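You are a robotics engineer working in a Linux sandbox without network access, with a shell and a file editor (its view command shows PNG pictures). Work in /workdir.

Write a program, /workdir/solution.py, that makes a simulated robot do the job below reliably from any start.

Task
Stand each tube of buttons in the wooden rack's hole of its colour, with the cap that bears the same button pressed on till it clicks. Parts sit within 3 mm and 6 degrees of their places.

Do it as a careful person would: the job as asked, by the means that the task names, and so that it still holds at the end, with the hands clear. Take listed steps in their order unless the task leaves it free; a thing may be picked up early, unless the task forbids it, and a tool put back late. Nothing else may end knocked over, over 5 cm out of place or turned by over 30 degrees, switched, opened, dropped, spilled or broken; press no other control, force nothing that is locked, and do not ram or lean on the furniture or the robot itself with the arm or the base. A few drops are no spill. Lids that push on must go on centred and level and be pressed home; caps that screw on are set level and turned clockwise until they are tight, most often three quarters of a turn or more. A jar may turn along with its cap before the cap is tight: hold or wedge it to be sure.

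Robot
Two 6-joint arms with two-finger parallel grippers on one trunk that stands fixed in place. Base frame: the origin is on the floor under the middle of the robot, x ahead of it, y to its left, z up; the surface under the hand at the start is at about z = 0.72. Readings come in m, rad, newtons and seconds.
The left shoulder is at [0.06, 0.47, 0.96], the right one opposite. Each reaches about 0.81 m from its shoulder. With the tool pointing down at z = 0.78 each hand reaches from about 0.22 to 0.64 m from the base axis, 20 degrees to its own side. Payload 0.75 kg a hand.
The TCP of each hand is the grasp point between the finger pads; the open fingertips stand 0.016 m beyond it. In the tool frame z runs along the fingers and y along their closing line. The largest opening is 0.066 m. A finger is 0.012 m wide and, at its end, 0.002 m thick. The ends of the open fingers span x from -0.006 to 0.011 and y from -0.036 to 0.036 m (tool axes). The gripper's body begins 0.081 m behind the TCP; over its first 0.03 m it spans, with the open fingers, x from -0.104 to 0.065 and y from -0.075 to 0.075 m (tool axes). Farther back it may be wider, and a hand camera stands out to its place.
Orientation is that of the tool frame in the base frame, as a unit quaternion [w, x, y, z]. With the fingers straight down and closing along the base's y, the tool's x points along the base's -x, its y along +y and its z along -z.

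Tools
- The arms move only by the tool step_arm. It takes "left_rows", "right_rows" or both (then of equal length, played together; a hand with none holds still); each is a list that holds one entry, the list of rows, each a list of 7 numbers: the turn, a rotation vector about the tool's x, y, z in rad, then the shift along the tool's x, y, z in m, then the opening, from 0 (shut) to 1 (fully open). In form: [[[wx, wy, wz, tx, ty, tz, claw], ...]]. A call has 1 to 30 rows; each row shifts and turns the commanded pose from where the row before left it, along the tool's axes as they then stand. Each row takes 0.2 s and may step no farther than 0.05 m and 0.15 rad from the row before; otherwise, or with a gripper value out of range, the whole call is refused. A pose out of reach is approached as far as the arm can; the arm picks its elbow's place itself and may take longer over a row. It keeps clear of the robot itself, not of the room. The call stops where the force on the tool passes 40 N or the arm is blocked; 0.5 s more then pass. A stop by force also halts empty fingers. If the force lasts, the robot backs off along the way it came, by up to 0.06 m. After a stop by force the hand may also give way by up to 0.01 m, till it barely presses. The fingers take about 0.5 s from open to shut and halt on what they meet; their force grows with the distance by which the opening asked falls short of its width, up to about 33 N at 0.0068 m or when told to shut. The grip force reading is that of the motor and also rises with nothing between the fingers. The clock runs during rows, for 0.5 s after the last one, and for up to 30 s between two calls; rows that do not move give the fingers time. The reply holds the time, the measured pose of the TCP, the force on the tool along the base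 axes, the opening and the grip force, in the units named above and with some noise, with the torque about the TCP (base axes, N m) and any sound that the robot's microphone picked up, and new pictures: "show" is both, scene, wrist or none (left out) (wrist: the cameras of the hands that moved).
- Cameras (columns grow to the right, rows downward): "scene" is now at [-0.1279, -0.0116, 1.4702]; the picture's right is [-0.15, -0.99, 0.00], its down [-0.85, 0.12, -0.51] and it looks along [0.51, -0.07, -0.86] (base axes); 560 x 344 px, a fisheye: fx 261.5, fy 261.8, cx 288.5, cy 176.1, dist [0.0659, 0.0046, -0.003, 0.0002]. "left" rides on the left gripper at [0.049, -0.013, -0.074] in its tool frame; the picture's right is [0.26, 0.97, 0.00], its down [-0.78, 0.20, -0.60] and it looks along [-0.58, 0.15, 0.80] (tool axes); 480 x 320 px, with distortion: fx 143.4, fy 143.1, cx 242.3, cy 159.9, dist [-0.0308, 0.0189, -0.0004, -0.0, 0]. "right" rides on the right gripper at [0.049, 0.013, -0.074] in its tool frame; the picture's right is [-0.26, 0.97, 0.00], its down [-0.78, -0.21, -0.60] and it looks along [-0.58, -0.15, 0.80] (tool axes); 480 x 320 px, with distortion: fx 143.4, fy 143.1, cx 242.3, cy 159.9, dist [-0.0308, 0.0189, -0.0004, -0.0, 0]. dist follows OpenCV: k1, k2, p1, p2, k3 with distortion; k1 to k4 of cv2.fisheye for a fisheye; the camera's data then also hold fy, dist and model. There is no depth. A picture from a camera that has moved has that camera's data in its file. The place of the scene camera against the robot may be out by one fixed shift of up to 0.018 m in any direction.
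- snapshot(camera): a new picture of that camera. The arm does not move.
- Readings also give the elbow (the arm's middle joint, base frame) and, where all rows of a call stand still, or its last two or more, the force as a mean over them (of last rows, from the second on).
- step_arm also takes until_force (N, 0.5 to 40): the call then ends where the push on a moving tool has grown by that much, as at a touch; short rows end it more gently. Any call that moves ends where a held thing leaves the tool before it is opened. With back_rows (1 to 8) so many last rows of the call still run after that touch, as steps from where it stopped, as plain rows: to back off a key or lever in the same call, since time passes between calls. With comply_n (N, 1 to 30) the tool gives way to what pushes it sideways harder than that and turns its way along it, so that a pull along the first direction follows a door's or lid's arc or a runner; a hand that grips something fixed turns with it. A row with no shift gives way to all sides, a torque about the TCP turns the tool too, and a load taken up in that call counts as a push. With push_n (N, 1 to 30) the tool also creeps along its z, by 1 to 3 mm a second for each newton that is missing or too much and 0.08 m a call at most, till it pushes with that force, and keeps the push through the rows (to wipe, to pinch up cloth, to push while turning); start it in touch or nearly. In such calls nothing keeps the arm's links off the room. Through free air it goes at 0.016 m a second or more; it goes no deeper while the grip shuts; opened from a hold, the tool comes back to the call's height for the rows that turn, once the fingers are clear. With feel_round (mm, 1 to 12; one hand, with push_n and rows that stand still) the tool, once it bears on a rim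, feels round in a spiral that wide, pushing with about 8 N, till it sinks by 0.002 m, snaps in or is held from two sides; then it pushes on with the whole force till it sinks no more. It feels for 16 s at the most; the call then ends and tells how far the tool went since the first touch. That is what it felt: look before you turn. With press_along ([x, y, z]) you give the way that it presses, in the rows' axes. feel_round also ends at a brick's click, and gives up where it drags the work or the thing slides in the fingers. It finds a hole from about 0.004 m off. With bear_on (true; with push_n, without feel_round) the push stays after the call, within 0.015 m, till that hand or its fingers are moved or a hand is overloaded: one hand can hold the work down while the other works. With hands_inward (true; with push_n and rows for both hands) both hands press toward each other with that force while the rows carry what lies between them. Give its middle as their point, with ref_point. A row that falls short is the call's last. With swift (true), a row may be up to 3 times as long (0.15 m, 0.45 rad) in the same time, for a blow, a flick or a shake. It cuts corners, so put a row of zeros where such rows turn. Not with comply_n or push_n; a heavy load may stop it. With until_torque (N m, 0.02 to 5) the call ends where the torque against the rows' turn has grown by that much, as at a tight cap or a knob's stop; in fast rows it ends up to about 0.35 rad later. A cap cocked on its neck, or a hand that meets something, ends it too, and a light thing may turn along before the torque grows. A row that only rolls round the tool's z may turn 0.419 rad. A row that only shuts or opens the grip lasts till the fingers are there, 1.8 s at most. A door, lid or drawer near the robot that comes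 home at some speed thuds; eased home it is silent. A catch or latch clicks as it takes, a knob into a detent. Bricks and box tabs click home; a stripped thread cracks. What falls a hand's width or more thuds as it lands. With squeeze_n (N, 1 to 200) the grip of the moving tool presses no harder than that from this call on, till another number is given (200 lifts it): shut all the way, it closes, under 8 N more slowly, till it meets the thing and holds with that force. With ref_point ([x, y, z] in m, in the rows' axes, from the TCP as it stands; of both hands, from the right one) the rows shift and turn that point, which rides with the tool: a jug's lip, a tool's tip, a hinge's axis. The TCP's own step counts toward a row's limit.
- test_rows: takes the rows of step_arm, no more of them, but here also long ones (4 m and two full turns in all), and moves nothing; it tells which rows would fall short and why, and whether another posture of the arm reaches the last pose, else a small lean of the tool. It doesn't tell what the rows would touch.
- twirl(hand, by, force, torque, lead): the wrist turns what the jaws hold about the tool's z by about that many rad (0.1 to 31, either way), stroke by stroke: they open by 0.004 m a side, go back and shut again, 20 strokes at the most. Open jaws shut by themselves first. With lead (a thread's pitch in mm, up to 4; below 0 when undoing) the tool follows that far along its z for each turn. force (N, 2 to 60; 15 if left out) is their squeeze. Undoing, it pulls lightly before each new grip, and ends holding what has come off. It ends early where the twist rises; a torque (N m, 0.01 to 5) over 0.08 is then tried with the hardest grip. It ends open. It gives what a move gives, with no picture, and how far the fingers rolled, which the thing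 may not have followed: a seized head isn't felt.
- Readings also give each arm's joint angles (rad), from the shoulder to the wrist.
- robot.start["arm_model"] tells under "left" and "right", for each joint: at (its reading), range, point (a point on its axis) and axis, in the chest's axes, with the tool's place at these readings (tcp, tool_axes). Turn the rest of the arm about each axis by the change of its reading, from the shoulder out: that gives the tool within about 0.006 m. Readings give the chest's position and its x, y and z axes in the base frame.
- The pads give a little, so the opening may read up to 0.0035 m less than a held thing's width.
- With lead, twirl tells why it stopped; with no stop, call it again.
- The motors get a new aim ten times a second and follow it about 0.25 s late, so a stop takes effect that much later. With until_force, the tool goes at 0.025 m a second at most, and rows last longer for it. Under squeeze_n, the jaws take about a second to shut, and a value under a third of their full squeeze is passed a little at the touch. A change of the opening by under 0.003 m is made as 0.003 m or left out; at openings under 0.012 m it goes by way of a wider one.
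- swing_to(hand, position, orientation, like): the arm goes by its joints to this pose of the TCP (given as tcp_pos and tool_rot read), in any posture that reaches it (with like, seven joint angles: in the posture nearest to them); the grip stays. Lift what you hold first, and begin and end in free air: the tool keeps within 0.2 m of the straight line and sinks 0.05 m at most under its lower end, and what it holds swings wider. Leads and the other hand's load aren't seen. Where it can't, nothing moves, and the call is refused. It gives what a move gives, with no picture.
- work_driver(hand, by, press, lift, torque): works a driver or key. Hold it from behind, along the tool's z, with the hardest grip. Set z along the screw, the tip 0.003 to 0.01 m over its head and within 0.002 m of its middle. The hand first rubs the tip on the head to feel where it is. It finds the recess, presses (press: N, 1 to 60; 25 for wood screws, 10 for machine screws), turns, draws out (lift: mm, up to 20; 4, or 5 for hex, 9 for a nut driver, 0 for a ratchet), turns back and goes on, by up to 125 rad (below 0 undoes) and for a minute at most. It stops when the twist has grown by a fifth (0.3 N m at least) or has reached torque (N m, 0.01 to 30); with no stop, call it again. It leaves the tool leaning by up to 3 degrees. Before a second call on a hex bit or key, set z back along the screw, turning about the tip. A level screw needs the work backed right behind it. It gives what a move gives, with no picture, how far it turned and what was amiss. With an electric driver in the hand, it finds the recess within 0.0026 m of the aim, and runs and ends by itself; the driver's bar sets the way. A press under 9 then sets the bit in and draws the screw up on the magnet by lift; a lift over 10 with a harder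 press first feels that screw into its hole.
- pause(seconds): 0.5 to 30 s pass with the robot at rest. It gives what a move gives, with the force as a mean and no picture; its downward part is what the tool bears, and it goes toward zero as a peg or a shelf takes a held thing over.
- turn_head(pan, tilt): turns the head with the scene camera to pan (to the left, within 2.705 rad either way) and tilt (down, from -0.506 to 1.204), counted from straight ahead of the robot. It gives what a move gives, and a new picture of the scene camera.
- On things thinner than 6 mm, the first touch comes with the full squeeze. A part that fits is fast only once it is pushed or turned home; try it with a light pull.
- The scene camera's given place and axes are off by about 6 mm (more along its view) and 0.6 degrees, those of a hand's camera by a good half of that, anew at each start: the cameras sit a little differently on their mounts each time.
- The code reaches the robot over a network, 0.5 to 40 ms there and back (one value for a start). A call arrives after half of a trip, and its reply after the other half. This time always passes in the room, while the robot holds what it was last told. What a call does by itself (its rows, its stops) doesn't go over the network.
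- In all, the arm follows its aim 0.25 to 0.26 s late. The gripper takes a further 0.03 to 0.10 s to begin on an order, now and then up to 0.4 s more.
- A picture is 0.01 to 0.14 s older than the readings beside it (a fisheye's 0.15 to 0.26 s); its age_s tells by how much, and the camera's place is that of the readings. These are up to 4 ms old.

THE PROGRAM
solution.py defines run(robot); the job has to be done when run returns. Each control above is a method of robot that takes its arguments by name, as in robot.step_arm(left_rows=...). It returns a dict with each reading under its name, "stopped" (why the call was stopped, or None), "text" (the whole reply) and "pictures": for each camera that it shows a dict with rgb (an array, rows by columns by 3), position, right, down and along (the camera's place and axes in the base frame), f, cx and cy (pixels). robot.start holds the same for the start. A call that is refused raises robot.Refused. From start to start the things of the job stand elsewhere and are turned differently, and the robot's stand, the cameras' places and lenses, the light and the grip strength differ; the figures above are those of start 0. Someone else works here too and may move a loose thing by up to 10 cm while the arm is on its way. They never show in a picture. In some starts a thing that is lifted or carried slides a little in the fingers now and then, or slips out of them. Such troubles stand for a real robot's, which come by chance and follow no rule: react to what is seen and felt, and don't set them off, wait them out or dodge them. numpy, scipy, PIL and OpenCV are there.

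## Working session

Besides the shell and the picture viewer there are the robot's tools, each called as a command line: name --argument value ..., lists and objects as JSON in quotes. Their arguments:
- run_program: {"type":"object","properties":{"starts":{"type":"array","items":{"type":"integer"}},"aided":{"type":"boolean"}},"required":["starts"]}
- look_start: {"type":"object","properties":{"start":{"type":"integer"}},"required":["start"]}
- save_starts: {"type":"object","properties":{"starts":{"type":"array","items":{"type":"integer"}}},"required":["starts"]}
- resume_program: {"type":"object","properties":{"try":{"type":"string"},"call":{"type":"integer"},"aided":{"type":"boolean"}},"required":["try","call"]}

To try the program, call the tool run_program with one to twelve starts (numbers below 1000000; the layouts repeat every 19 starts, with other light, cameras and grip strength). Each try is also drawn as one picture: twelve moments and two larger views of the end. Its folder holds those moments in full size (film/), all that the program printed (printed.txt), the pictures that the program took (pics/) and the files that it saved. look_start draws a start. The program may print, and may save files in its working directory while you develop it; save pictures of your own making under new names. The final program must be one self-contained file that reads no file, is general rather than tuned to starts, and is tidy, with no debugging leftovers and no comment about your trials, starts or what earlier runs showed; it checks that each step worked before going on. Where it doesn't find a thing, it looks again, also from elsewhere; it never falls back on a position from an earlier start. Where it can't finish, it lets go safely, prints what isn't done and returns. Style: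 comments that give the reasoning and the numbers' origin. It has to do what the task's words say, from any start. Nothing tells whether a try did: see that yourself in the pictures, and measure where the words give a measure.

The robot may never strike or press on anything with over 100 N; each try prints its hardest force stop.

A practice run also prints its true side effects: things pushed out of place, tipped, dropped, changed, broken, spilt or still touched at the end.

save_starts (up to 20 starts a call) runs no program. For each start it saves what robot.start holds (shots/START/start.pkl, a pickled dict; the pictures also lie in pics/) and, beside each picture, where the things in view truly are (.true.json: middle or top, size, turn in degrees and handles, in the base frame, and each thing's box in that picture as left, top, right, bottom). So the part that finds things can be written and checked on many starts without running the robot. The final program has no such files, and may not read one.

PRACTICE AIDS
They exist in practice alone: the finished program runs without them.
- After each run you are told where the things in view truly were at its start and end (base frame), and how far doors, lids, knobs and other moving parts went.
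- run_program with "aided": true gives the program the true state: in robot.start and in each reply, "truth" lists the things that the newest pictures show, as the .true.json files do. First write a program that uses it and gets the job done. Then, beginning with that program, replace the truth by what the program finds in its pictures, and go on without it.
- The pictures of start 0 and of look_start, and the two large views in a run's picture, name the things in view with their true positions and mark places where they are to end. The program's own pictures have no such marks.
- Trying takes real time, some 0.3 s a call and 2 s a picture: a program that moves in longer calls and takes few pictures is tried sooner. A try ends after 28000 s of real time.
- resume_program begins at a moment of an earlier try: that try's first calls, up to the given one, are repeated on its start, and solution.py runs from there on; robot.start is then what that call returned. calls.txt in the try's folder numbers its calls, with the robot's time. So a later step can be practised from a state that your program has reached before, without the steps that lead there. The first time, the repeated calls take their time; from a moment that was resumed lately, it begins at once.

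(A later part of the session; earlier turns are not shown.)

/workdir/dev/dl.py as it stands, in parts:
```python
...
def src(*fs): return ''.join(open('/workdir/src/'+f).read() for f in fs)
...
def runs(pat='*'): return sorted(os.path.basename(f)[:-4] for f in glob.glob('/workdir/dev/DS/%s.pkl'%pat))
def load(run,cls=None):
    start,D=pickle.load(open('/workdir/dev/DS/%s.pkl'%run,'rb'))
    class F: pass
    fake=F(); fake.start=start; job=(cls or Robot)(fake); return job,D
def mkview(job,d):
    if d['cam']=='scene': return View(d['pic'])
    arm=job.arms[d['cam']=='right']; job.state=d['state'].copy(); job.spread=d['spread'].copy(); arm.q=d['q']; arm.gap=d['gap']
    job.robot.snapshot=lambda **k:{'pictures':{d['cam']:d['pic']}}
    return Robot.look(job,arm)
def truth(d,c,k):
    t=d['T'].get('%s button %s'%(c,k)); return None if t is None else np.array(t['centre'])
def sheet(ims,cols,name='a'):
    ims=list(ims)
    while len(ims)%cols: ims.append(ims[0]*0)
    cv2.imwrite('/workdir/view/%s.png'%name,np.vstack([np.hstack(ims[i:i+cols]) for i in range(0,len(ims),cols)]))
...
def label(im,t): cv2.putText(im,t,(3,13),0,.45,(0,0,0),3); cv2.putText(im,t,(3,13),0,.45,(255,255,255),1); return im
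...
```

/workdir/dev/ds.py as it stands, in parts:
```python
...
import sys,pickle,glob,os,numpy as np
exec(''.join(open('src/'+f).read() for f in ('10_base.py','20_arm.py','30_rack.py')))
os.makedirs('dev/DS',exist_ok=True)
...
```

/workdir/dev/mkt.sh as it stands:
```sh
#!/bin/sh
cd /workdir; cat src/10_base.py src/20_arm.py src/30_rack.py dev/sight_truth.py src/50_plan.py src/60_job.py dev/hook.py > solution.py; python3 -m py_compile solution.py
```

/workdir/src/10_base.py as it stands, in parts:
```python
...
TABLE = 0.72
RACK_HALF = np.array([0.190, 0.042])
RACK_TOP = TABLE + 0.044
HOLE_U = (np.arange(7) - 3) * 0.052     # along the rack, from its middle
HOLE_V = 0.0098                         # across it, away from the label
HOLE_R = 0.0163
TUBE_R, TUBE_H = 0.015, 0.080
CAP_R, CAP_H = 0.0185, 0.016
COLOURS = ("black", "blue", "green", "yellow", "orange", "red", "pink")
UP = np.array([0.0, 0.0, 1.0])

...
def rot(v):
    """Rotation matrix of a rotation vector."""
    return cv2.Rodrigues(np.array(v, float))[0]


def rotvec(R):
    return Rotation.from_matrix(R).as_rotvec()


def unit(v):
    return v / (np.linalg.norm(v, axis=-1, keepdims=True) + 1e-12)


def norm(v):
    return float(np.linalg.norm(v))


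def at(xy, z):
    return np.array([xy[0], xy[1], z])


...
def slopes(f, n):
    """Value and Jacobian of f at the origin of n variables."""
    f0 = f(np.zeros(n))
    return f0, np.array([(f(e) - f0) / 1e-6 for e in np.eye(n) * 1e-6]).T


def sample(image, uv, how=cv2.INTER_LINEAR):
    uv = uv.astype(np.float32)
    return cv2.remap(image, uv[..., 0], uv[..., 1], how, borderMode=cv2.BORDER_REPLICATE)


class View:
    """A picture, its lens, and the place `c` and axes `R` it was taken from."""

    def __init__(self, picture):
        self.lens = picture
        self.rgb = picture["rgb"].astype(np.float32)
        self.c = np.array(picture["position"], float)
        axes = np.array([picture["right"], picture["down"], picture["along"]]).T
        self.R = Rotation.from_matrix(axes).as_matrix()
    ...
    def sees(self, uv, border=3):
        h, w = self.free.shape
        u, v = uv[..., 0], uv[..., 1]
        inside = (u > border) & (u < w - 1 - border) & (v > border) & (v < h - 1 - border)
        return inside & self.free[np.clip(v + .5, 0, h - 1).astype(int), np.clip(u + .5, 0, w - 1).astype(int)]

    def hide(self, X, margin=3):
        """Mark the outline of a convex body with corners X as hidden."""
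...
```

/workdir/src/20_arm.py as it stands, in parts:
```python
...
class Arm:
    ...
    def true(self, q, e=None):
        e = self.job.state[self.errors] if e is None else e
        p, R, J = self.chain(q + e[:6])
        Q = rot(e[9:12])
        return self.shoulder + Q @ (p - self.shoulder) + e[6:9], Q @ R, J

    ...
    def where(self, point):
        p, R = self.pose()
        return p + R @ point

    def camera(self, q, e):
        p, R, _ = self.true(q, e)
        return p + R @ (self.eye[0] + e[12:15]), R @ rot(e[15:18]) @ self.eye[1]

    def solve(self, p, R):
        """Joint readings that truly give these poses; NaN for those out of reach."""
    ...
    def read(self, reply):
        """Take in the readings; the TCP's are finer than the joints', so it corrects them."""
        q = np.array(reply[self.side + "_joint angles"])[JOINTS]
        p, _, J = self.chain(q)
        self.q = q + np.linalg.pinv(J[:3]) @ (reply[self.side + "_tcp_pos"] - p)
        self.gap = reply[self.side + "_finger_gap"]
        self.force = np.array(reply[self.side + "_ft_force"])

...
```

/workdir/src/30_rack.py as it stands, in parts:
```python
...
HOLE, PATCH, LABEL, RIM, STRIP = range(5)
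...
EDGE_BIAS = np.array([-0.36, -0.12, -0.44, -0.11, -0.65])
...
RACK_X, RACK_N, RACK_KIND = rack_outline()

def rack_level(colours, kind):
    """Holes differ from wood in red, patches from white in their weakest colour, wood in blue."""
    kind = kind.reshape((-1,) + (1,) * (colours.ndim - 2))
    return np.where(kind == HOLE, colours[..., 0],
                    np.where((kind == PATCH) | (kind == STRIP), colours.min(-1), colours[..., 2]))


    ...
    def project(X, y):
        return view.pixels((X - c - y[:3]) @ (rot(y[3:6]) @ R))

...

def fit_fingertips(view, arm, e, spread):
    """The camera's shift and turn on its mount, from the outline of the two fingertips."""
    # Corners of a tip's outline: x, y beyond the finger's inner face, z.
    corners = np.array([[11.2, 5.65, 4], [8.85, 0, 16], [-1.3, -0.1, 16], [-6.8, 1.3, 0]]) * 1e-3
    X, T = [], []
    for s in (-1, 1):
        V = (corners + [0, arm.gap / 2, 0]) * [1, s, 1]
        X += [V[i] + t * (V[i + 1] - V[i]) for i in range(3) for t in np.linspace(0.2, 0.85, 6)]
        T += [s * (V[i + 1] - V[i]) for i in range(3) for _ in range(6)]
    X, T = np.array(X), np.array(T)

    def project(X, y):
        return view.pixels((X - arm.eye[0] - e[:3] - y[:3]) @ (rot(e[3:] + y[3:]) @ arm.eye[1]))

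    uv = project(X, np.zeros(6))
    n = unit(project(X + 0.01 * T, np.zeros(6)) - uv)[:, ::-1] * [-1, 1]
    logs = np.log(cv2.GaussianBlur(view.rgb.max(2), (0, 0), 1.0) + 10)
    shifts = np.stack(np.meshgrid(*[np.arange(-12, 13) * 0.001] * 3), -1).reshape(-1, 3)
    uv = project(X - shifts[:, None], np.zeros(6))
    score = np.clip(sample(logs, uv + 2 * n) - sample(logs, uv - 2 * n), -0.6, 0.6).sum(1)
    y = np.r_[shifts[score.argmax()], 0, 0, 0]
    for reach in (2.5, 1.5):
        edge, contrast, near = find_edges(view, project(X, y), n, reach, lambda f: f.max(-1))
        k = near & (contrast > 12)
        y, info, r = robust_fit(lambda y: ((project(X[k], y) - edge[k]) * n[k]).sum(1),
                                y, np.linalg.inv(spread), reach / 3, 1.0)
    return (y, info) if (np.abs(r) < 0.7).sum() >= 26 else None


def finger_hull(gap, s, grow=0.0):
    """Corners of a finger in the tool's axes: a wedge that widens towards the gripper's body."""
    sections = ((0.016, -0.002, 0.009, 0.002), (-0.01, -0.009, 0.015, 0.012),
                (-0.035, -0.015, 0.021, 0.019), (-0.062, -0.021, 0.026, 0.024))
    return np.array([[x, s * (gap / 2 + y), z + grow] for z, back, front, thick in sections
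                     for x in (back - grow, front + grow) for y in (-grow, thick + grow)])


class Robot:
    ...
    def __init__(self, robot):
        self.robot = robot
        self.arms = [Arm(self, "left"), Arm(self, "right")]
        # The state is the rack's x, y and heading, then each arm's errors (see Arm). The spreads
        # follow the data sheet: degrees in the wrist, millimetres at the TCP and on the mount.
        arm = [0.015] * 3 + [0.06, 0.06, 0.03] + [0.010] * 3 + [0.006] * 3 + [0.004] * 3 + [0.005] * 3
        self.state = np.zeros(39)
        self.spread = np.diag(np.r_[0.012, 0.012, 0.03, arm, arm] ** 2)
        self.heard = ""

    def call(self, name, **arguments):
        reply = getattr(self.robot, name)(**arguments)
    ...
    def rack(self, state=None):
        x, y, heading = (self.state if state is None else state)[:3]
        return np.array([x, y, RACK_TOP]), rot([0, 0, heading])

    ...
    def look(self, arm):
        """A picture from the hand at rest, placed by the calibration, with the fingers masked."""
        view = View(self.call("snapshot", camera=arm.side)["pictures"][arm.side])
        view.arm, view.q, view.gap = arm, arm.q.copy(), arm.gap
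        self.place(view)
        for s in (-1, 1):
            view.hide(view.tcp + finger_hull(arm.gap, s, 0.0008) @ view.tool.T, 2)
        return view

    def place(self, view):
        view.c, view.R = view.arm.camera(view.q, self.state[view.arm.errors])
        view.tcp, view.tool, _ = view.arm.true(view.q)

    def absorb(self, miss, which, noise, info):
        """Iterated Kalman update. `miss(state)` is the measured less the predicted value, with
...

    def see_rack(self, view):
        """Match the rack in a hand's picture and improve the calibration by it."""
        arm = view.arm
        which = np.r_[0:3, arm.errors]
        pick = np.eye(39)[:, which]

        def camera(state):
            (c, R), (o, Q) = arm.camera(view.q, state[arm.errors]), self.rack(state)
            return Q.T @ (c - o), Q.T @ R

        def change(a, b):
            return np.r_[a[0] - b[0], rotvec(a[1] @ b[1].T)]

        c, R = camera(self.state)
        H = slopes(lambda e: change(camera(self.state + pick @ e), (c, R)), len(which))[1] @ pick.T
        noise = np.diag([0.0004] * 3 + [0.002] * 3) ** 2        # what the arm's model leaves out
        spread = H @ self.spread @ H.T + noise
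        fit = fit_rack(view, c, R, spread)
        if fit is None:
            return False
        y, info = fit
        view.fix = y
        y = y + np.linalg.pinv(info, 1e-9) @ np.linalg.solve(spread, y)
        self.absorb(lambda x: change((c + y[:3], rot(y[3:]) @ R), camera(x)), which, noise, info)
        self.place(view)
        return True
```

```bash
cd /workdir && cat > dev/c2.py <<'E'
exec(open('dev/dl.py').read())
import json,collections
names=collections.Counter(); size={}
for s in range(19):
    T={}
    for f in glob.glob('shots/%d/pics/*.true.json'%s):
        j=json.load(open(f)); j=j if isinstance(j,list) else j.get('things',j)
        for t in j:
            if 'centre' in t: T[(t['name'],tuple(t['centre']))]=t
    T=list(T.values()); its=[t for t in T if 'button tube' in t['name'] or 'button cap' in t['name']]; out=[]
    for o in T:
        if o in its: continue
        names[o['name']]+=1; size[o['name']]=o['size']
        for t in its:
            d=np.abs((np.array(t['centre'])-o['centre'])@rot([0,0,np.radians(o['yaw'])]))[:2]-np.array(o['size'][:2])/2; g=norm(np.maximum(d,0))-t['size'][0]/2
            if g<.03: out.append('%s%s-%s %.0f%s'%(t['name'][:3],t['name'][-3],o['name'][-6:],g*1e3,'B' if 'rack' in o['name'] and t['centre'][0]>o['centre'][0] else ''))
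    print(s,len(its),', '.join(out))
print([(n,c,size[n]) for n,c in names.items()])
E
python3 dev/c2.py; cat dev/p1.py
```

```text
0 14 redc- spool 27
1 14 
2 14 yelu-e rack 25B
3 14 
4 14 
5 14 
6 14 blau-e rack 24, pinu-e rack 27B, grec- spool 29
7 14 greu-e rack 21
8 14 greu-e rack 29, yelc-e rack 27, grec- spool 29
9 14 orau-e rack 26B, redu-e rack 24
import sys,pickle,json,glob,time; sys.path.insert(0,'.')
import solution as S, numpy as np
class R: pass
for i in map(int,sys.argv[1:]):
    r=R(); r.start=pickle.load(open(f'shots/{i}/start.pkl','rb')); job=S.Job(r); T={}
    for f in glob.glob(f'shots/{i}/pics/*.true.json'):
        d=json.load(open(f)); d=d if isinstance(d,list) else d.get('things',d)
        for t in d: T[t['name']]=t
    if i==0:
        for arm in job.arms:
            job.state[arm.errors]=np.random.randn(18)*.01
            q=np.array([.3,.4,1.3,.7,.8,-1.]); print(arm.sense,arm.solve(*arm.true(q)[:2])-q); job.state[:]=0
    t=T['tube rack']; job.state[:3]=*t['centre'][:2],np.radians(t['yaw'])
    for th in job.things:
        t=T.get(th.name.replace(' ',' button ')); th.xy=np.array(t['centre'][:2]) if t else np.array([.225,.001]); th.handed=0
    job.busy=None; out=[]; t0=time.time()
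    while True:
        s=job.next_step()
        if s is None: break
        (c,arm,lean,spot),th=s; job.busy=arm; th.tries+=1
        out.append('%s%s%s%.1f/%.1f%s'%(th.colour[:3],th.kind[0].upper(),arm.side[0],lean,c,'' if spot is None else '>'))
        if spot is None: th.done=True
        else: th.xy=spot[:2]; th.handed=2
    print(i,'%.0fs'%(time.time()-t0),len(out),' '.join(out),'LEFT',[t.name for t in job.things if not t.done])Traceback (most recent call last):
  File "/workdir/dev/c2.py", line 13, in <module>
    names[o['name']]+=1; size[o['name']]=o['size']
                                         ~^^^^^^^^
KeyError: 'size'
```

```bash
cd /workdir && sed -i "s/if 'centre' in t: T/if 'centre' in t and 'size' in t: T/" dev/c2.py && python3 dev/c2.py | tail -10; (python3 dev/p1.py 1 2 3 4 5 6 7 8 9 > /tmp/p1a & python3 dev/p1.py 10 11 12 13 14 15 16 17 18 > /tmp/p1b; wait); cat /tmp/p1a /tmp/p1b | awk '{s=$1" "$2" "$3; for(i=4;i<=NF;i++){split($i,a,"/"); if(a[2]+0>2||$i~/LEFT|\[|\]|>/) s=s" "$i}; print s}'
```

```text
10 13 pinu-e rack 29B
11 14 redu-e rack 26, grec-e rack 16B
12 14 blau-e rack 20, pinu-e rack 20B
13 14 
14 14 
15 14 
16 14 greu-e rack 26
17 14 blau-e rack 29, grec-e rack 23
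18 14 pinu-e rack 27
[('tube rack', 19, [0.38, 0.084, 0.044]), ('thread spool', 15, [0.028, 0.028, 0.043]), ('sorting tub', 1, [0.08, 0.11, 0.04]), ('sorting tub lid', 3, [0.086, 0.116, 0.007])]
1 8s 18 pinTl0.1/1.6> yelTl0.6/3.3 bluCr0.1/1.6> blaCr0.0/1.7> greCr0.2/2.2> LEFT []
2 4s 15 pinTl0.1/1.6> LEFT []
3 6s 19 oraTl0.4/1.7> pinTl0.5/2.0> redTl0.5/2.3> bluTl0.8/3.1 yelTl0.2/3.6> yelTr0.5/2.1 greCr0.6/2.5 blaCr0.0/2.2> LEFT []
4 6s 19 redTl0.2/1.5> pinTl0.2/1.6> yelTl0.1/3.4> greCr0.6/2.5 blaCr0.0/1.7> bluCr0.1/1.8> LEFT []
5 5s 18 greTl0.6/2.3 pinTl0.2/1.6> oraTl0.2/4.3> oraTr0.8/2.7 blaCr0.0/1.8> greCr0.2/2.1> LEFT []
6 6s 16 greCr0.2/1.8> blaCr0.1/1.8> LEFT []
7 6s 19 pinTl0.2/1.5> redTl0.1/1.7> yelTl0.2/3.2> blaCr0.2/1.5> bluCr0.0/2.0> LEFT []
8 4s 17 redTl0.8/2.3 oraTl0.8/4.0 greCr0.3/1.7> blaCr0.1/1.7> bluCr0.0/1.9> LEFT []
9 3s 15 greCr0.3/1.6> LEFT []
10 7s 17 yelTl0.1/1.6> redTl0.2/1.7> oraTl0.0/1.9> LEFT []
11 5s 13 LEFT ['green cap']
12 4s 16 greTl0.2/2.5> blaCr-0.1/2.0> LEFT []
13 5s 17 oraTl0.2/1.6> redTl0.1/1.9> greCr0.2/2.0> LEFT []
14 8s 18 greTr0.2/2.6> pinTl0.1/2.4> oraTl0.8/3.7 oraCr0.7/2.3 yelCr0.1/1.9> greCr0.2/1.9> redCr0.6/2.9 LEFT []
15 6s 17 pinTl0.2/1.5> redTl0.0/1.8> blaCr0.0/1.8> LEFT []
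16 4s 14 LEFT []
17 7s 18 pinTl0.2/1.7> oraTl0.8/4.4 greTl0.7/6.1 blaCr0.1/1.6> greCr0.2/1.6> bluCr0.1/1.8> LEFT []
18 5s 17 pinTl0.2/1.6> blaCr0.1/1.6> greCr0.0/1.9> LEFT []
```

```bash
cd /workdir && cat > dev/c3.py <<'E'
exec(open('dev/dl.py').read())
# mean side-view images (plane through the axis, facing the camera) binned by view angle
bins=[.25,.5,.7,.9,1.1,1.35]; acc={}
a_,b_=np.meshgrid(np.arange(-26,26.1,.25)*1e-3,np.arange(-26,26.1,.25)*1e-3)
for run in runs():
    job,D=load(run)
    for d in D:
        if d['cam']=='scene' or d['n']<8: continue
        v=mkview(job,d)
        for c in COLOURS:
          for name,kind,h in (('cap','cap',.018),('top','tube',.080),('foot','tube',0)):
            t=truth(d,c,kind); H=CAP_H if kind=='cap' else TUBE_H
            if t is None or abs(t[2]-.72-H/2)>.001 or '%s button %s'%(c,kind) not in d['now']: continue
            P=at(t,.72+h); ray=P-v.c
            if norm(ray)>(.13 if name=='top' else .17) or not v.sees(v.project(P)): continue
            ang=np.arccos(-unit(ray)[2]); k=np.searchsorted(bins,ang); a=unit(ray*[1,1,0]); s=np.cross(UP,a)
            im=sample(v.rgb,v.project(P+a_[...,None]*s+b_[...,None]*a),cv2.INTER_CUBIC); g=np.log(im.min(2)+10); g-=np.median(g)
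            acc.setdefault((name,k),[]).append((g,ang))
ims=[]
for name in ('cap','top','foot'):
    for k in range(6):
        L=acc.get((name,k),[]); g=np.mean([x[0] for x in L],0) if L else a_*0
        im=cv2.cvtColor(np.uint8(np.clip(150+g*(300 if name=='foot' else 130),0,255)),cv2.COLOR_GRAY2BGR)
        for r in ((.012,.0185) if name=='cap' else (.0125,.015)):
            for an in np.arange(16)*np.pi/8: cv2.circle(im,(int(104+r*4000*np.cos(an)+.5),int(104+r*4000*np.sin(an)+.5)),1,(0,0,255),-1)
        ims.append(label(cv2.resize(im,None,fx=1.4,fy=1.4),'%s n%d a%.2f'%(name,len(L),np.mean([x[1] for x in L]) if L else 0)))
sheet(ims,6)
E
python3 dev/c3.py
```

```text
/workdir/dev/c3.py:17: RuntimeWarning: invalid value encountered in log
  im=sample(v.rgb,v.project(P+a_[...,None]*s+b_[...,None]*a),cv2.INTER_CUBIC); g=np.log(im.min(2)+10); g-=np.median(g)
/workdir/dev/c3.py:23: RuntimeWarning: invalid value encountered in cast
  im=cv2.cvtColor(np.uint8(np.clip(150+g*(300 if name=='foot' else 130),0,255)),cv2.COLOR_GRAY2BGR)
```

View /workdir/view/a.png

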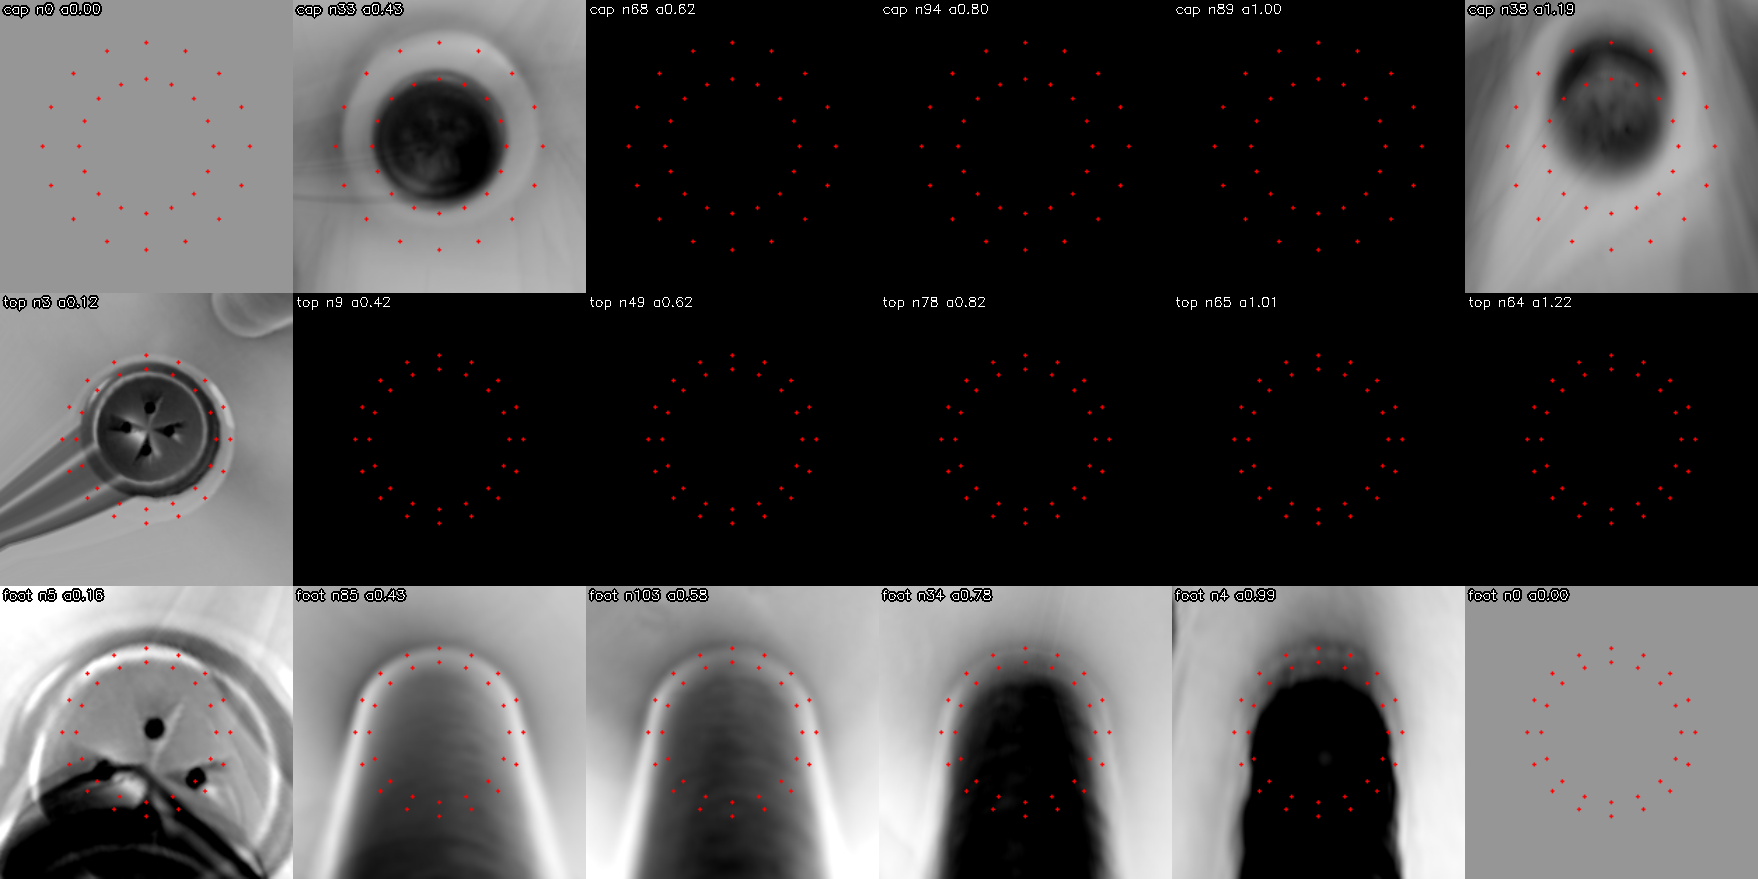

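```bash
cd /workdir && sed -i "s/np.log(im.min(2)+10)/np.log(np.maximum(im.min(2),0)+10)/; s/('cap','cap',.018),('top','tube',.080)/('cap','cap',.0155),('top','tube',.078)/; s/for name in ('cap','top','foot'):/for name in ('cap','top'):/; s/for k in range(6):/for k in range(1,6):/; s/sheet(ims,6)/sheet(ims,5)/; s/fx=1.4,fy=1.4/fx=1.7,fy=1.7/" dev/c3.py && python3 dev/c3.py
```

```text
(no output)
```

View /workdir/view/a.png

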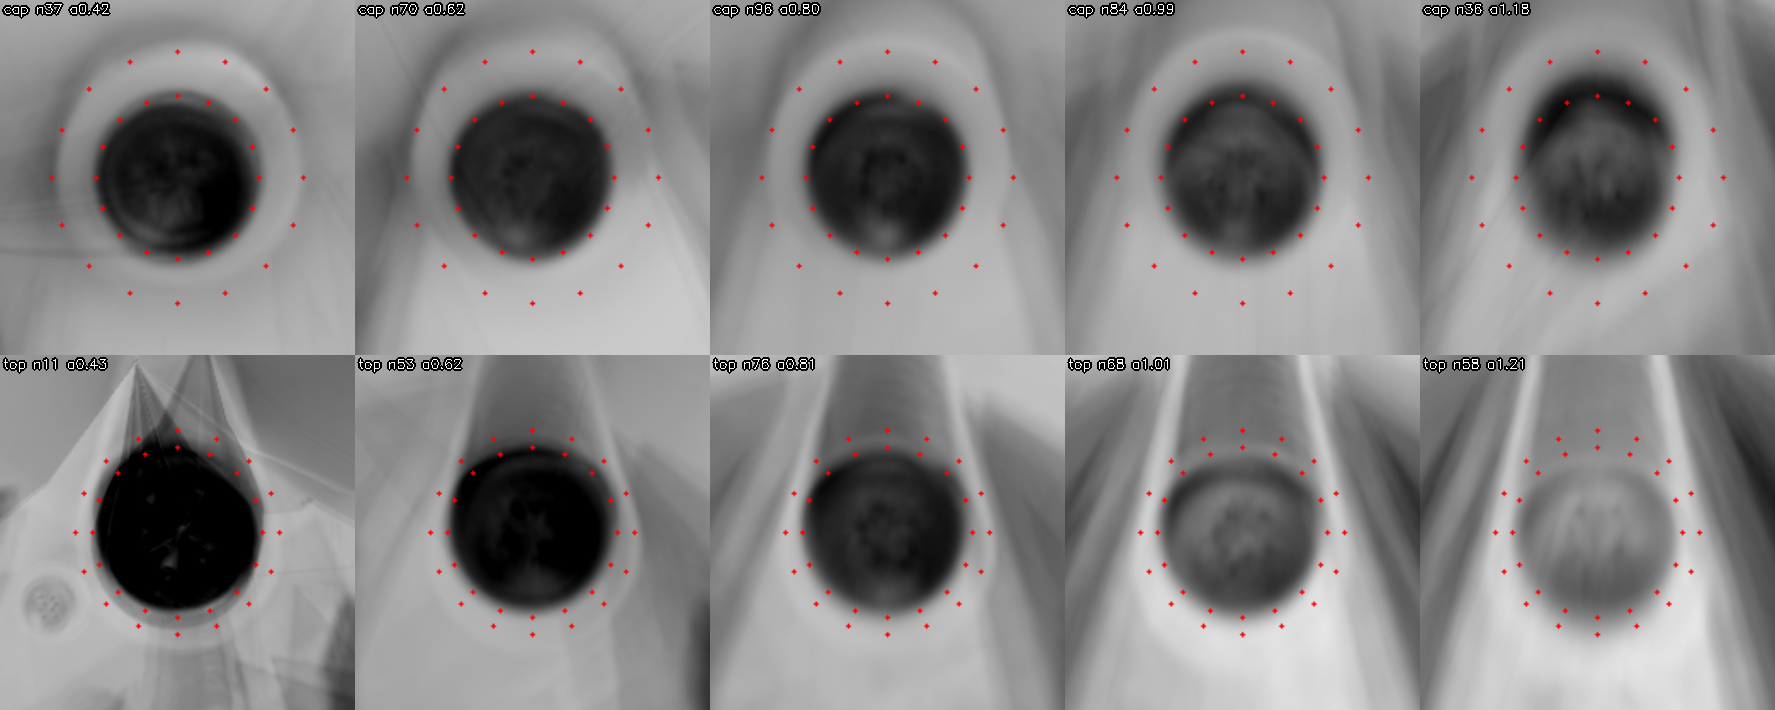

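```bash
cd /workdir && cp -r src dev/src_aided && python3 - <<'E'
s=open('src/10_base.py').read()
i=s.index('class View:'); base=s[:i]
base=base.replace('''CAP_R, CAP_H = 0.0185, 0.016
COLOURS = ("black", "blue", "green", "yellow", "orange", "red", "pink")
''','''CAP_R, CAP_H = 0.0185, 0.016            # the height includes its button
BUTTON_R = 0.0117
DECK_FRONT, DECK_TOP = 0.178, 0.833     # the robot's own deck, as test_rows keeps the hand off it
COLOURS = ("black", "blue", "green", "yellow", "orange", "red", "pink")
# The buttons' hues with the table taken as white, and how far each may stray: about half
# the way to its neighbour. Black has none; it is known by being dark.
HUES = np.radians([222, 152, 49, 24, -3, -25])
HUE_PLAY = np.radians([28, 32, 14, 14, 14, 16])
''')
base=base.replace('''def sample(image''','''def ramp(x, low, high):
    return np.clip((x - low) / (high - low), 0, 1)


def grid(*axes):
    return np.stack(np.meshgrid(*axes, indexing="ij"), -1)


def block(*spans):
    """The corners of a box."""
    return grid(*spans).reshape(-1, 3)


def sample(image''')
open('src/10_base.py','w').write(base.rstrip()+'\n')
E
cat > src/15_view.py <<'E'


# -------------------------------------------------------------------- pictures
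RED, WEAKEST, BLUE = range(3)       # the layers of a picture in which edges are sought


class View:
    """A picture, its lens, and the place `c` and axes `R` it was taken from."""

    def __init__(self, picture):
        self.lens = picture
        self.rgb = picture["rgb"].astype(np.float32)
        self.layers = np.dstack([self.rgb[..., 0], self.rgb.min(2), self.rgb[..., 2]])
        self.c = np.array(picture["position"], float)
        axes = np.array([picture["right"], picture["down"], picture["along"]]).T
        self.R = Rotation.from_matrix(axes).as_matrix()
        self.free = np.ones(self.rgb.shape[:2], bool)   # pixels that the robot does not hide

    def pixels(self, Y):
        """Pixels of points in the camera's axes; far outside for those out of sight."""
        p, d = self.lens, [float(k) for k in self.lens["dist"]]
        z = np.maximum(Y[..., 2], 1e-4)
        x, y = np.clip(Y[..., 0] / z, -20, 20), np.clip(Y[..., 1] / z, -20, 20)
        r2 = x * x + y * y + 1e-12
        if p["model"] == "fisheye":
            t = np.arctan(np.sqrt(r2))
            t2 = t * t
            s = t * (1 + t2 * (d[0] + t2 * (d[1] + t2 * (d[2] + t2 * d[3])))) / np.sqrt(r2)
            u, v = x * s, y * s
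        else:
            k = np.minimum(r2, 5.0)     # the polynomial holds only as far as the corners
            s = 1 + k * (d[0] + k * (d[1] + k * d[4]))
            u = x * s + 2 * d[2] * x * y + d[3] * (r2 + 2 * x * x)
            v = y * s + 2 * d[3] * x * y + d[2] * (r2 + 2 * y * y)
        return np.stack([p["f"] * u + p["cx"], p["fy"] * v + p["cy"]], -1)

    def project(self, X):
        return self.pixels((X - self.c) @ self.R)

    def read(self, image, uv):
        """The values of an image at the nearest pixels."""
        k = np.clip(uv + 0.5, 0, np.array(image.shape[1::-1]) - 1).astype(int)
        return image[k[..., 1], k[..., 0]]

    def sees(self, uv, border=3):
        inside = (uv > border) & (uv < np.array(self.free.shape[::-1]) - 1 - border)
        return inside.all(-1) & self.read(self.free, uv)

    def cover(self, X, margin=2):
        """The pixels that a convex body with corners X covers."""
        Y = (X - self.c) @ self.R
        mask = np.zeros(self.free.shape, np.uint8)
        if Y[:, 2].max() > 0.005:
            Y[:, 2] = np.maximum(Y[:, 2], 0.005)
            hull = cv2.convexHull(np.int32(np.clip(self.pixels(Y) + 0.5, -4000, 4000)))
            cv2.fillConvexPoly(mask, hull, 1)
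            if margin:
                cv2.polylines(mask, [hull], True, 1, 2 * margin)
        return mask > 0

    def find_colours(self):
        """How much each pixel looks like each of the buttons (black: how dark it is).

        The light and the camera tint the picture, so the bare table serves as white: of the
        table's pixels, the greyer half, which leaves out the wood and the buttons."""
        uv = self.project(block(np.arange(0.2, 0.66, 0.008), np.arange(-0.3, 0.6, 0.008), [TABLE]))
        uv = np.unique(uv[self.sees(uv)] // 6, axis=0) * 6 + 3
        table = self.read(self.rgb, uv) + 1 if len(uv) > 30 else self.rgb[self.free][::50] + 1
        table = table[table.max(1) >= 0.7 * np.median(table.max(1))]
        grey = table.min(1) / table.max(1)
        rgb = cv2.GaussianBlur(self.rgb, (0, 0), 0.5) / np.median(table[grey >= np.median(grey)], 0)
        a, b = rgb @ np.float32([1, -0.5, -0.5]), rgb @ np.float32([0, 0.866, -0.866])
        value = rgb.max(2) + 0.05
        self.tint = np.hypot(a, b) / value
        off = (np.arctan2(b, a)[..., None] - HUES + np.pi) % (2 * np.pi) - np.pi
        # The tubes' milky wall leaves the buttons a tint of about 0.25; the table has under 0.08.
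        colours = ramp(self.tint, 0.07, 0.25)[..., None] * np.exp(-(off / HUE_PLAY) ** 2)
        self.colours = np.dstack([-np.log(value) / 0.7, colours]).astype(np.float32)


def find_edges(image, layer, uv, n, reach):
    """Strongest rise of the image's layers along the normals n, within `reach` pixels of uv.

    Gives the edge points and their contrast, which is 0 where none lies in the stretch."""
    s, each = np.arange(-reach - 1, reach + 1.01, 0.25), np.arange(len(uv))
    line = uv[:, None] + s[:, None] * n[:, None]
    side = (n[:, ::-1] * [1, -1])[:, None]
    f = (sum(sample(image, line + k * side, cv2.INTER_CUBIC) for k in (-1, 0, 1)) / 3)[each, :, layer]
    rise, s = f[:, 6:] - f[:, :-6], s[3:-3]     # over 1.5 pixels, about the lens's blur
    k = np.clip((rise * np.exp(-0.5 * (s / (1.5 * reach)) ** 2)).argmax(1), 1, len(s) - 2)
    a, b, c = (rise[each, k + j] for j in (-1, 0, 1))
    d = s[k] + 0.25 * np.clip(0.5 * (a - c) / np.minimum(a - 2 * b + c, -1e-6), -1, 1)
    return uv + d[:, None] * n, b * (np.abs(d) < reach)


def robust_fit(misses, y, prior, soft, noise):
    """Gauss-Newton on pixel misses (Cauchy, `soft` pixels) with a zero-mean prior (information).

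    Gives the parameters, the information that the pixels alone hold, and the misses."""
    for _ in range(3):
        r, J = slopes(lambda e: misses(y + e), len(y))
        w = 1 / (1 + (r / soft) ** 2) / noise ** 2
        info = J.T @ (J * w[:, None])
        y = y - np.linalg.solve(info + prior, J.T @ (w * r) + prior @ y)
    return y, info, misses(y)


class Outline:
    """The edges of a body, to be laid on those of a picture by a shift and a turn.

    Each point X has a tangent T, a normal N to its lighter side, the layer that shows it,
    the least contrast that counts, a scatter and a bias in pixels, and in `slack` how many
    pixels it moves with each of a few unknowns, such as the blur."""

    def __init__(self, X, T, N, layer, least, scatter, bias, slack):
        self.X, self.T, self.N, self.slack = X, T, N, slack
        self.layer, self.least, self.scatter, self.bias = (
            np.broadcast_to(a, len(X)) for a in (layer, least, scatter, bias))

    def search(self, view, pivot, spread, use, stages, bonus=None):
        """Random search, ever narrower, for the move at which the edges `use` have most contrast.

        The move is a shift and a turn about the pivot, with the covariance `spread`. A stage
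        gives its share of that spread, its number of tries, and how far to each side of an
        edge the picture is read."""
        X, N = np.float32(self.X[use] - pivot), np.float32(self.N[use])
        logs = np.log(cv2.GaussianBlur(view.layers, (0, 0), 1.0) + 12)
        logs[~view.free] = np.nan
        logs = np.pad(logs, ((1, 1), (1, 1), (0, 0)), constant_values=np.nan)
        top, rng = np.array(logs.shape[1::-1]) - 1, np.random.default_rng(0)
        root, best = np.linalg.cholesky(spread), np.zeros((1, 6))
        for share, count, apart in stages:
            y = best[rng.integers(len(best), size=count)] + share * rng.normal(size=(count, 6)) @ root.T
            y[:len(best)] = best
            turns = np.float32(Rotation.from_rotvec(-y[:, 3:]).as_matrix() @ view.R)
            shifts = np.float32((pivot + y[:, None, :3] - view.c) @ view.R)
            sides = []
            for s in (apart, -apart):
                uv = np.clip(view.pixels((X + s * N) @ turns + shifts) + 1.5, 0, top).astype(int)
                sides.append(logs[uv[..., 1], uv[..., 0], self.layer[use]])
            # An edge counts for a contrast of up to 30 % and against the move when under 8 %.
            score = np.nansum(np.clip(sides[0] - sides[1], -0.3, 0.3) - 0.08, 1)
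            score -= 0.1 * (np.linalg.solve(root, y.T) ** 2).sum(0)
            if bonus:
                score += bonus(lambda X: view.pixels((X - pivot) @ turns + shifts))
            best = y[np.argsort(-score)[:12]]
        return best[0]

    def fit(self, view, pivot, spread, y, reaches):
        """Refine a move to a part of a pixel. Gives it, the information that the picture holds
        on it, and which of the points are in sight and which lie on an edge."""
        y = np.r_[y, np.zeros(self.slack.shape[1])]
        prior = np.eye(len(y))
        prior[:6, :6] = np.linalg.inv(spread)
        info, found = 0 * prior, np.zeros(len(self.X), bool)

        def project(X, y):
            return view.project(pivot + y[:3] + (X - pivot) @ rot(y[3:6]).T)

        for reach in reaches:
            uv = project(self.X, y)
            n = unit(project(self.X + 1e-4 * self.T, y) - uv)[:, ::-1] * [1, -1]
            scale = ((project(self.X + 1e-4 * self.N, y) - uv) * n).sum(1) * 10
            n *= np.sign(scale)[:, None]
            # Where a millimetre is under a quarter of a pixel, neighbouring edges run together.
            seen = view.sees(uv) & (np.abs(scale) > 0.25)
            offset = self.bias + self.slack @ y[6:]
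            edge, contrast = find_edges(view.layers, self.layer, uv + offset[:, None] * n, n, reach)
            k = seen & (contrast > self.least)
            found[:] = False
            if k.sum() < 6:
                break
            y, info, r = robust_fit(
                lambda y: (((project(self.X[k], y) - edge[k]) * n[k]).sum(1) + self.bias[k] + self.slack[k] @ y[6:])
                / self.scatter[k], y, prior, reach / 1.8, 1.0)
            found[k] = np.abs(r) < 1.1
            self.r = np.full(len(k), np.nan); self.r[k] = r * self.scatter[k]; self.uv = project(self.X, y); self.y = y  # DEV
        info = info[:6, :6] - info[:6, 6:] @ np.linalg.solve(info[6:, 6:] + prior[6:, 6:], info[6:, :6])
        return y[:6], info, seen, found
E
python3 - <<'E'
s=open('/workdir/src/30_rack.py').read()
a=s.index('def rack_level'); b=s.index('def fit_fingertips')
s=s[:a]+'''def patches(o, Q):
    """Three points on each of the label's coloured patches."""
    return o + grid(HOLE_U, [-0.012, 0, 0.012]) @ [Q[:, 0], Q[:, 0]] - 0.0215 * Q[:, 1]


def fit_rack(view, o, Q, spread, order):
    """The rack's shift and turn about the camera, and their information; None if no match."""
    N = RACK_N @ Q.T
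    # Holes differ from wood in red, patches from white in their weakest colour, wood in blue.
    layer = np.array([RED, WEAKEST, BLUE, BLUE, WEAKEST])[RACK_KIND]
    outline = Outline(o + RACK_X @ Q.T, np.cross(UP, N), N, layer, 7, 0.45,
                      EDGE_BIAS[RACK_KIND], 0.2 * np.eye(5)[RACK_KIND])
    ends = RACK_N[:, 1] == 0
    use = (RACK_KIND != STRIP) & (ends | (np.arange(len(N)) % 2 == 0) & (RACK_KIND != PATCH))

    def colours_agree(project):
        """One hole is like the next; only the label tells them apart."""
        uv = project(patches(o, Q).reshape(-1, 3))
        own = view.read(view.colours, uv)[:, np.arange(21), np.repeat(order, 3)]
        return ((np.clip(own, 0, 1) - 0.3) * view.sees(uv)).sum(1)

    stages = [(1.2, 8000, 0.006), (0.5, 2000, 0.005), (0.25, 2000, 0.004), (0.12, 2000, 0.003), (0.06, 2000, 0.002)]
    if np.trace(spread) < 0.02 ** 2:
        stages = [(share, 400, apart) for share, _, apart in stages[::2]]
    y = outline.search(view, view.c, spread, use, stages, colours_agree)
    y, info, seen, found = outline.fit(view, view.c, spread, y, (3, 2, 1.5, 1.2))
    view.match = found.sum(), seen.sum()  # DEV
    return (y, info) if found.sum() >= max(35, 0.5 * seen.sum()) else None


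'''+s[b:]
s=s.replace('''        edge, contrast, near = find_edges(view, project(X, y), n, reach, lambda f: f.max(-1))
        k = near & (contrast > 12)
''','''        edge, contrast = find_edges(cv2.merge([bright] * 3), 0, project(X, y), n, reach)
        k = contrast > 12
        if k.sum() < 26:
            return None
''').replace('''    logs = np.log(cv2.GaussianBlur(view.rgb.max(2), (0, 0), 1.0) + 10)
    shifts = np.stack(np.meshgrid(*[np.arange(-12, 13) * 0.001] * 3), -1).reshape(-1, 3)
''','''    bright = view.rgb.max(2)
    logs = np.log(cv2.GaussianBlur(bright, (0, 0), 1.0) + 10)
    shifts = block(*[np.arange(-12, 13) * 0.001] * 3)
''')
s=s.replace('''            view.hide(view.tcp + finger_hull(arm.gap, s, 0.0008) @ view.tool.T, 2)
        return view''','''            view.free &= ~view.cover(view.tcp + finger_hull(arm.gap, s, 0.0008) @ view.tool.T)
        view.find_colours()
        return view''')
s=s.replace('''        self.heard = ""

''','''        self.order = list(range(7))     # the colour of each hole; read from the label later
        self.heard = ""

''',1)
a=s.index('    def see_rack')
s=s[:a]+'''    def see_rack(self, view):
        """Match the rack in a hand's picture and improve the calibration by it."""
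        arm, (o, Q) = view.arm, self.rack()
        which = np.r_[0:3, arm.errors]
        pick = np.eye(39)[:, which]
        self.place(view)

        def move(state):
            """How the rack would seem shifted and turned about the camera in another state."""
            (c, R), (o1, Q1) = arm.camera(view.q, state[arm.errors]), self.rack(state)
            back = view.R @ R.T
            return np.r_[back @ (o1 + Q1 @ Q.T @ (view.c - o) - c), rotvec(back @ Q1 @ Q.T)]

        H = slopes(lambda e: move(self.state + pick @ e), len(which))[1] @ pick.T
        noise = np.diag([0.0004] * 3 + [0.002] * 3) ** 2        # what the arm's model leaves out
        spread = H @ self.spread @ H.T + noise
        fit = fit_rack(view, o, Q, spread, self.order)
        if fit is None:
            return False
        y, info = fit
        view.fix = y  # DEV
        y = y + np.linalg.pinv(info, 1e-9) @ np.linalg.solve(spread, y)
        self.absorb(lambda x: y - move(x), which, noise, info)
        self.place(view)
        return True
'''
open('/workdir/src/30_rack.py','w').write(s)
E
sed -i "s/'10_base.py','20_arm.py'/'10_base.py','15_view.py','20_arm.py'/" dev/ds.py dev/dl.py
sed -i '/^DECK_FRONT/d' src/50_plan.py
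cp -r dev/DS dev/DS0; export OMP_NUM_THREADS=1 OPENBLAS_NUM_THREADS=1; time (python3 dev/ds.py runs/011_start0 runs/011_start10 runs/012_start1 runs/012_start11 runs/012_start17 & python3 dev/ds.py runs/012_start2 runs/012_start3 runs/012_start4 runs/012_start5 runs/012_start7; wait)
```

```text
runs/012_start2 119 91
runs/011_start0 133 89
runs/011_start10 125 74
runs/012_start3 143 107
runs/012_start1 142 100
runs/012_start4 154 111
runs/012_start11 106 71
runs/012_start5 137 91
runs/012_start17 139 81
runs/012_start7 151 107
real	1m43.798s
user	3m12.991s
sys	0m3.599s
```

```bash
cd /workdir && cat > src/35_find.py <<'E'


# ------------------------------------------------------------ finding the things
PITCH = 0.003
CELLS = grid(np.arange(0.186, 0.72, PITCH), np.arange(-0.60, 0.68, PITCH), [TABLE])[:, :, 0]


def ring(radius, z, n, start=0.0, end=2 * np.pi):
    a = start + (np.arange(n) + 0.5) / n * (end - start)
    return np.c_[radius * np.cos(a), radius * np.sin(a), np.full(n, z)]


def facing(camera, foot, axis=UP):
    """Axes (as rows) at a thing's foot: away from the camera, across, and along the thing."""
    across = unit(np.cross(axis, foot - camera))
    return np.stack([np.cross(across, axis), across, axis + 0 * across], -2)


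def drum(x, y, radius, top):
    return [x, y, 0] + np.vstack([ring(radius, TABLE, 12), ring(radius, top, 12)])


def rack_in_scene(view):
    """The rack's x, y and heading, by a drawing of it laid on a plan view of the table."""
    plan = sample(view.rgb, view.project(CELLS + (RACK_TOP - TABLE) * UP))
    plan = np.log(np.pad(plan, ((70, 70), (0, 0), (0, 0)), "edge") + 20)
    plan -= cv2.GaussianBlur(plan, (0, 0), 30)
    steps, best = np.arange(-66, 67) * PITCH, (-1,)
    for heading in np.radians(np.arange(-130, -49, 1.5)):
        u, v = np.moveaxis(grid(steps, steps) @ rot([0, 0, heading])[:2, :2], -1, 0)
        beside = np.abs(u[..., None] - HOLE_U).min(-1)
        drawing = np.where(((v > -0.039) & (v < -0.013))[..., None], [230, 230, 225], [185, 150, 95])
        drawing[(np.abs(v + 0.0215) < 0.0066) & (beside < 0.0206)] = 130
        drawing[np.hypot(beside, v - HOLE_V) < HOLE_R] = 55, 40, 20
        drawing[(np.abs(u) > RACK_HALF[0]) | (v > RACK_HALF[1])] = 185
        mask = np.float32((np.abs(u) < RACK_HALF[0] + 0.006) & (np.abs(v - 0.004) < RACK_HALF[1] + 0.004))
        drawing = np.log(cv2.GaussianBlur(np.float32(drawing), (0, 0), 0.9) + 20)
        score = np.nan_to_num(cv2.matchTemplate(plan, drawing, cv2.TM_CCOEFF_NORMED, mask=mask), 0, 0, 0, 0)
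        i, j = np.unravel_index(score.argmax(), score.shape)
        best = max(best, (score[i, j], CELLS[0, 0, 0] + (i - 4) * PITCH, CELLS[0, 0, 1] + (j + 66) * PITCH, heading))
    view.likeness = best[0]  # DEV
    return np.array(best[1:]) if best[0] > 0.45 else None


# Points in the axes of `facing`: those that must have the buttons' colour, in groups that must
# each have it, and last those round about that must not.
PATTERNS = {
    "cap": [np.r_[ring(0.007, 0.0155, 6), ring(0.003, 0.0155, 2)], ring(0.0175, 0.0135, 10)],
    "tube": [np.r_[ring(0.007, 0.078, 6), ring(0.003, 0.078, 2)],
             block([-0.004], [-0.006, 0, 0.006], [0.042, 0.055]), block([-0.004], [-0.006, 0, 0.006], [0.014, 0.028]),
             np.r_[block([0], [-0.02, 0.02], [0.02, 0.045, 0.07]), ring(0.021, 0.08, 2, -1, 1), ring(0.021, 0, 2, 2, 4.3)]]}


def screen(view, rack, posts):
    """For each pixel, how far off (in plan) the nearest known thing stands that it shows."""
    depth = np.where(view.free, np.inf, 0)
    depth[view.cover(block([-0.3, DECK_FRONT], [-0.7, 0.7], [DECK_TOP - 0.02, DECK_TOP]))
          & (view.c[0] < DECK_FRONT)] = 0
    solids = [drum(*post) for post in posts]
    solids += [rack[0] + block([u, u + 0.038], [-0.042, 0.042], [TABLE - RACK_TOP, 0]) @ rack[1].T
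               for u in np.arange(-5, 5) * 0.038]
    for X in solids:
        depth = np.where(view.cover(X, 1), np.minimum(depth, norm((X.mean(0) - view.c)[:2])), depth)
    return depth


def likeness(view, kind, feet, depth):
    """How much it looks as if a thing of each colour stood at each foot, 0 to 1; NaN if hidden."""
    axes, far = facing(view.c, feet), np.linalg.norm((feet - view.c)[:, :2], axis=1)[:, None]
    means = []
    for k, points in enumerate(PATTERNS[kind]):
        uv = view.project(feet[:, None] + points @ axes)
        seen = view.sees(uv, 1) & (view.read(depth, uv) > far - 0.01)
        colours = sample(view.colours[..., :4], uv), sample(view.colours[..., 4:], uv)
        colours = np.concatenate(colours, -1)
        if k < len(PATTERNS[kind]) - 1:
            colours[..., 0] -= 4 * np.maximum(view.read(view.tint, uv) - 0.15, 0)    # dark, but coloured
        count = np.where(seen.mean(1) > 0.35, seen.sum(1), np.nan)
        means.append((colours * seen[..., None]).sum(1) / count[:, None])
    return np.clip(np.fmin.reduce(means[:-1]) + 0 * means[0] - means[-1], 0, 1)


def votes(view, kind, depth):
    """What one picture says for (above 0) or against a thing of each colour in each cell."""
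    top = CELLS + PATTERNS[kind][0][0, 2] * UP
    uv = view.project(top)
    du, dv = np.gradient(uv, PITCH, axis=(0, 1))
    pixels = np.abs(du[..., 0] * dv[..., 1] - du[..., 1] * dv[..., 0]) * np.pi * BUTTON_R ** 2
    # A button of a few pixels runs together with what lies round it, and is placed badly.
    weight = ramp(pixels, 6, 24) if view.lens["model"] == "fisheye" else ramp(pixels, 15, 90)
    weight *= view.sees(uv, 2) & (view.read(depth, uv) > np.linalg.norm((top - view.c)[..., :2], axis=-1) - 0.01)
    score = np.zeros(CELLS.shape[:2] + (7,), np.float32)
    cells = np.nonzero((weight > 0) & (view.read(view.colours.max(2), uv) > 0.2))
    for k in range(0, len(cells[0]), 20000):
        part = cells[0][k:k + 20000], cells[1][k:k + 20000]
        score[part] = np.nan_to_num(likeness(view, kind, CELLS[part], depth))
    score = cv2.GaussianBlur(cv2.dilate(score, np.ones((3, 3))), (0, 0), 1.0)
    return (score - 0.15) * weight[..., None]
E
cat > dev/t1.py <<'E'
exec(open('dev/dl.py').read()); exec(src('35_find.py'))
import json
for run in runs():
    job,D=load(run); d=D[0]; v=mkview(job,d); t0=time.time(); r=rack_in_scene(v); t=d['T']['tube rack']
    print(run,'%.2f'%v.likeness,(r[:2]-t['centre'][:2])*1e3,np.degrees(r[2])-t['yaw'],'%.1fs'%(time.time()-t0))
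for s in range(19):
    st=pickle.load(open('shots/%d/start.pkl'%s,'rb')); v=View(st['pictures']['scene']); r=rack_in_scene(v)
    j=json.load(open(glob.glob('shots/%d/pics/*scene.true.json'%s)[0])); j=j if isinstance(j,list) else j.get('things',j); t=[t for t in j if t['name']=='tube rack'][0]
    print(s,'%.2f'%v.likeness,r is not None and ((r[:2]-t['centre'][:2])*1e3).round(),r is not None and round(np.degrees(r[2])-t['yaw']),end=' | ')
E
python3 dev/t1.py
```

```text
011_start0 0.89 [30. -3.] 1.0 3.9s
011_start10 0.88 [8. 9.] 0.5 3.6s
012_start1 0.89 [ 5. -5.] 0.0 3.7s
012_start11 0.91 [  8. -10.] -0.5 3.8s
012_start17 0.91 [-9.  6.] 0.0 3.1s
012_start2 0.88 [-1. -2.] 0.5 4.3s
012_start3 0.91 [ 4. 12.] 0.0 4.2s
012_start4 0.89 [10.  3.] -1.0 3.4s
012_start5 0.90 [ 5. -5.] -0.5 3.4s
012_start7 0.89 [17. 11.] 0.0 2.9s
0 0.82 [24. -6.] 1 | 1 0.89 [-1. -8.] 0 | 2 0.89 [-4. -2.] 0 | 3 0.91 [4. 9.] 0 | 4 0.90 [7. 3.] -1 | 5 0.77 [ 2. -5.] 0 | 6 0.87 [10. -6.] 0 | 7 0.90 [14.  8.] -2 | 8 0.83 [26. 12.] -2 | 9 0.88 [ 5. -6.] 0 | 10 0.87 [-1. 12.] 0 | 11 0.90 [11. -7.] 1 | 12 0.87 [15.  8.] -1 | 13 0.81 [-2. -2.] 0 | 14 0.90 [-21. -14.] 0 | 15 0.83 [10. 11.] 1 | 16 0.90 [0. 1.] 0 | 17 0.78 [-6. 60.] 0 | 18 0.87 [4. 3.] 0 | 
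```

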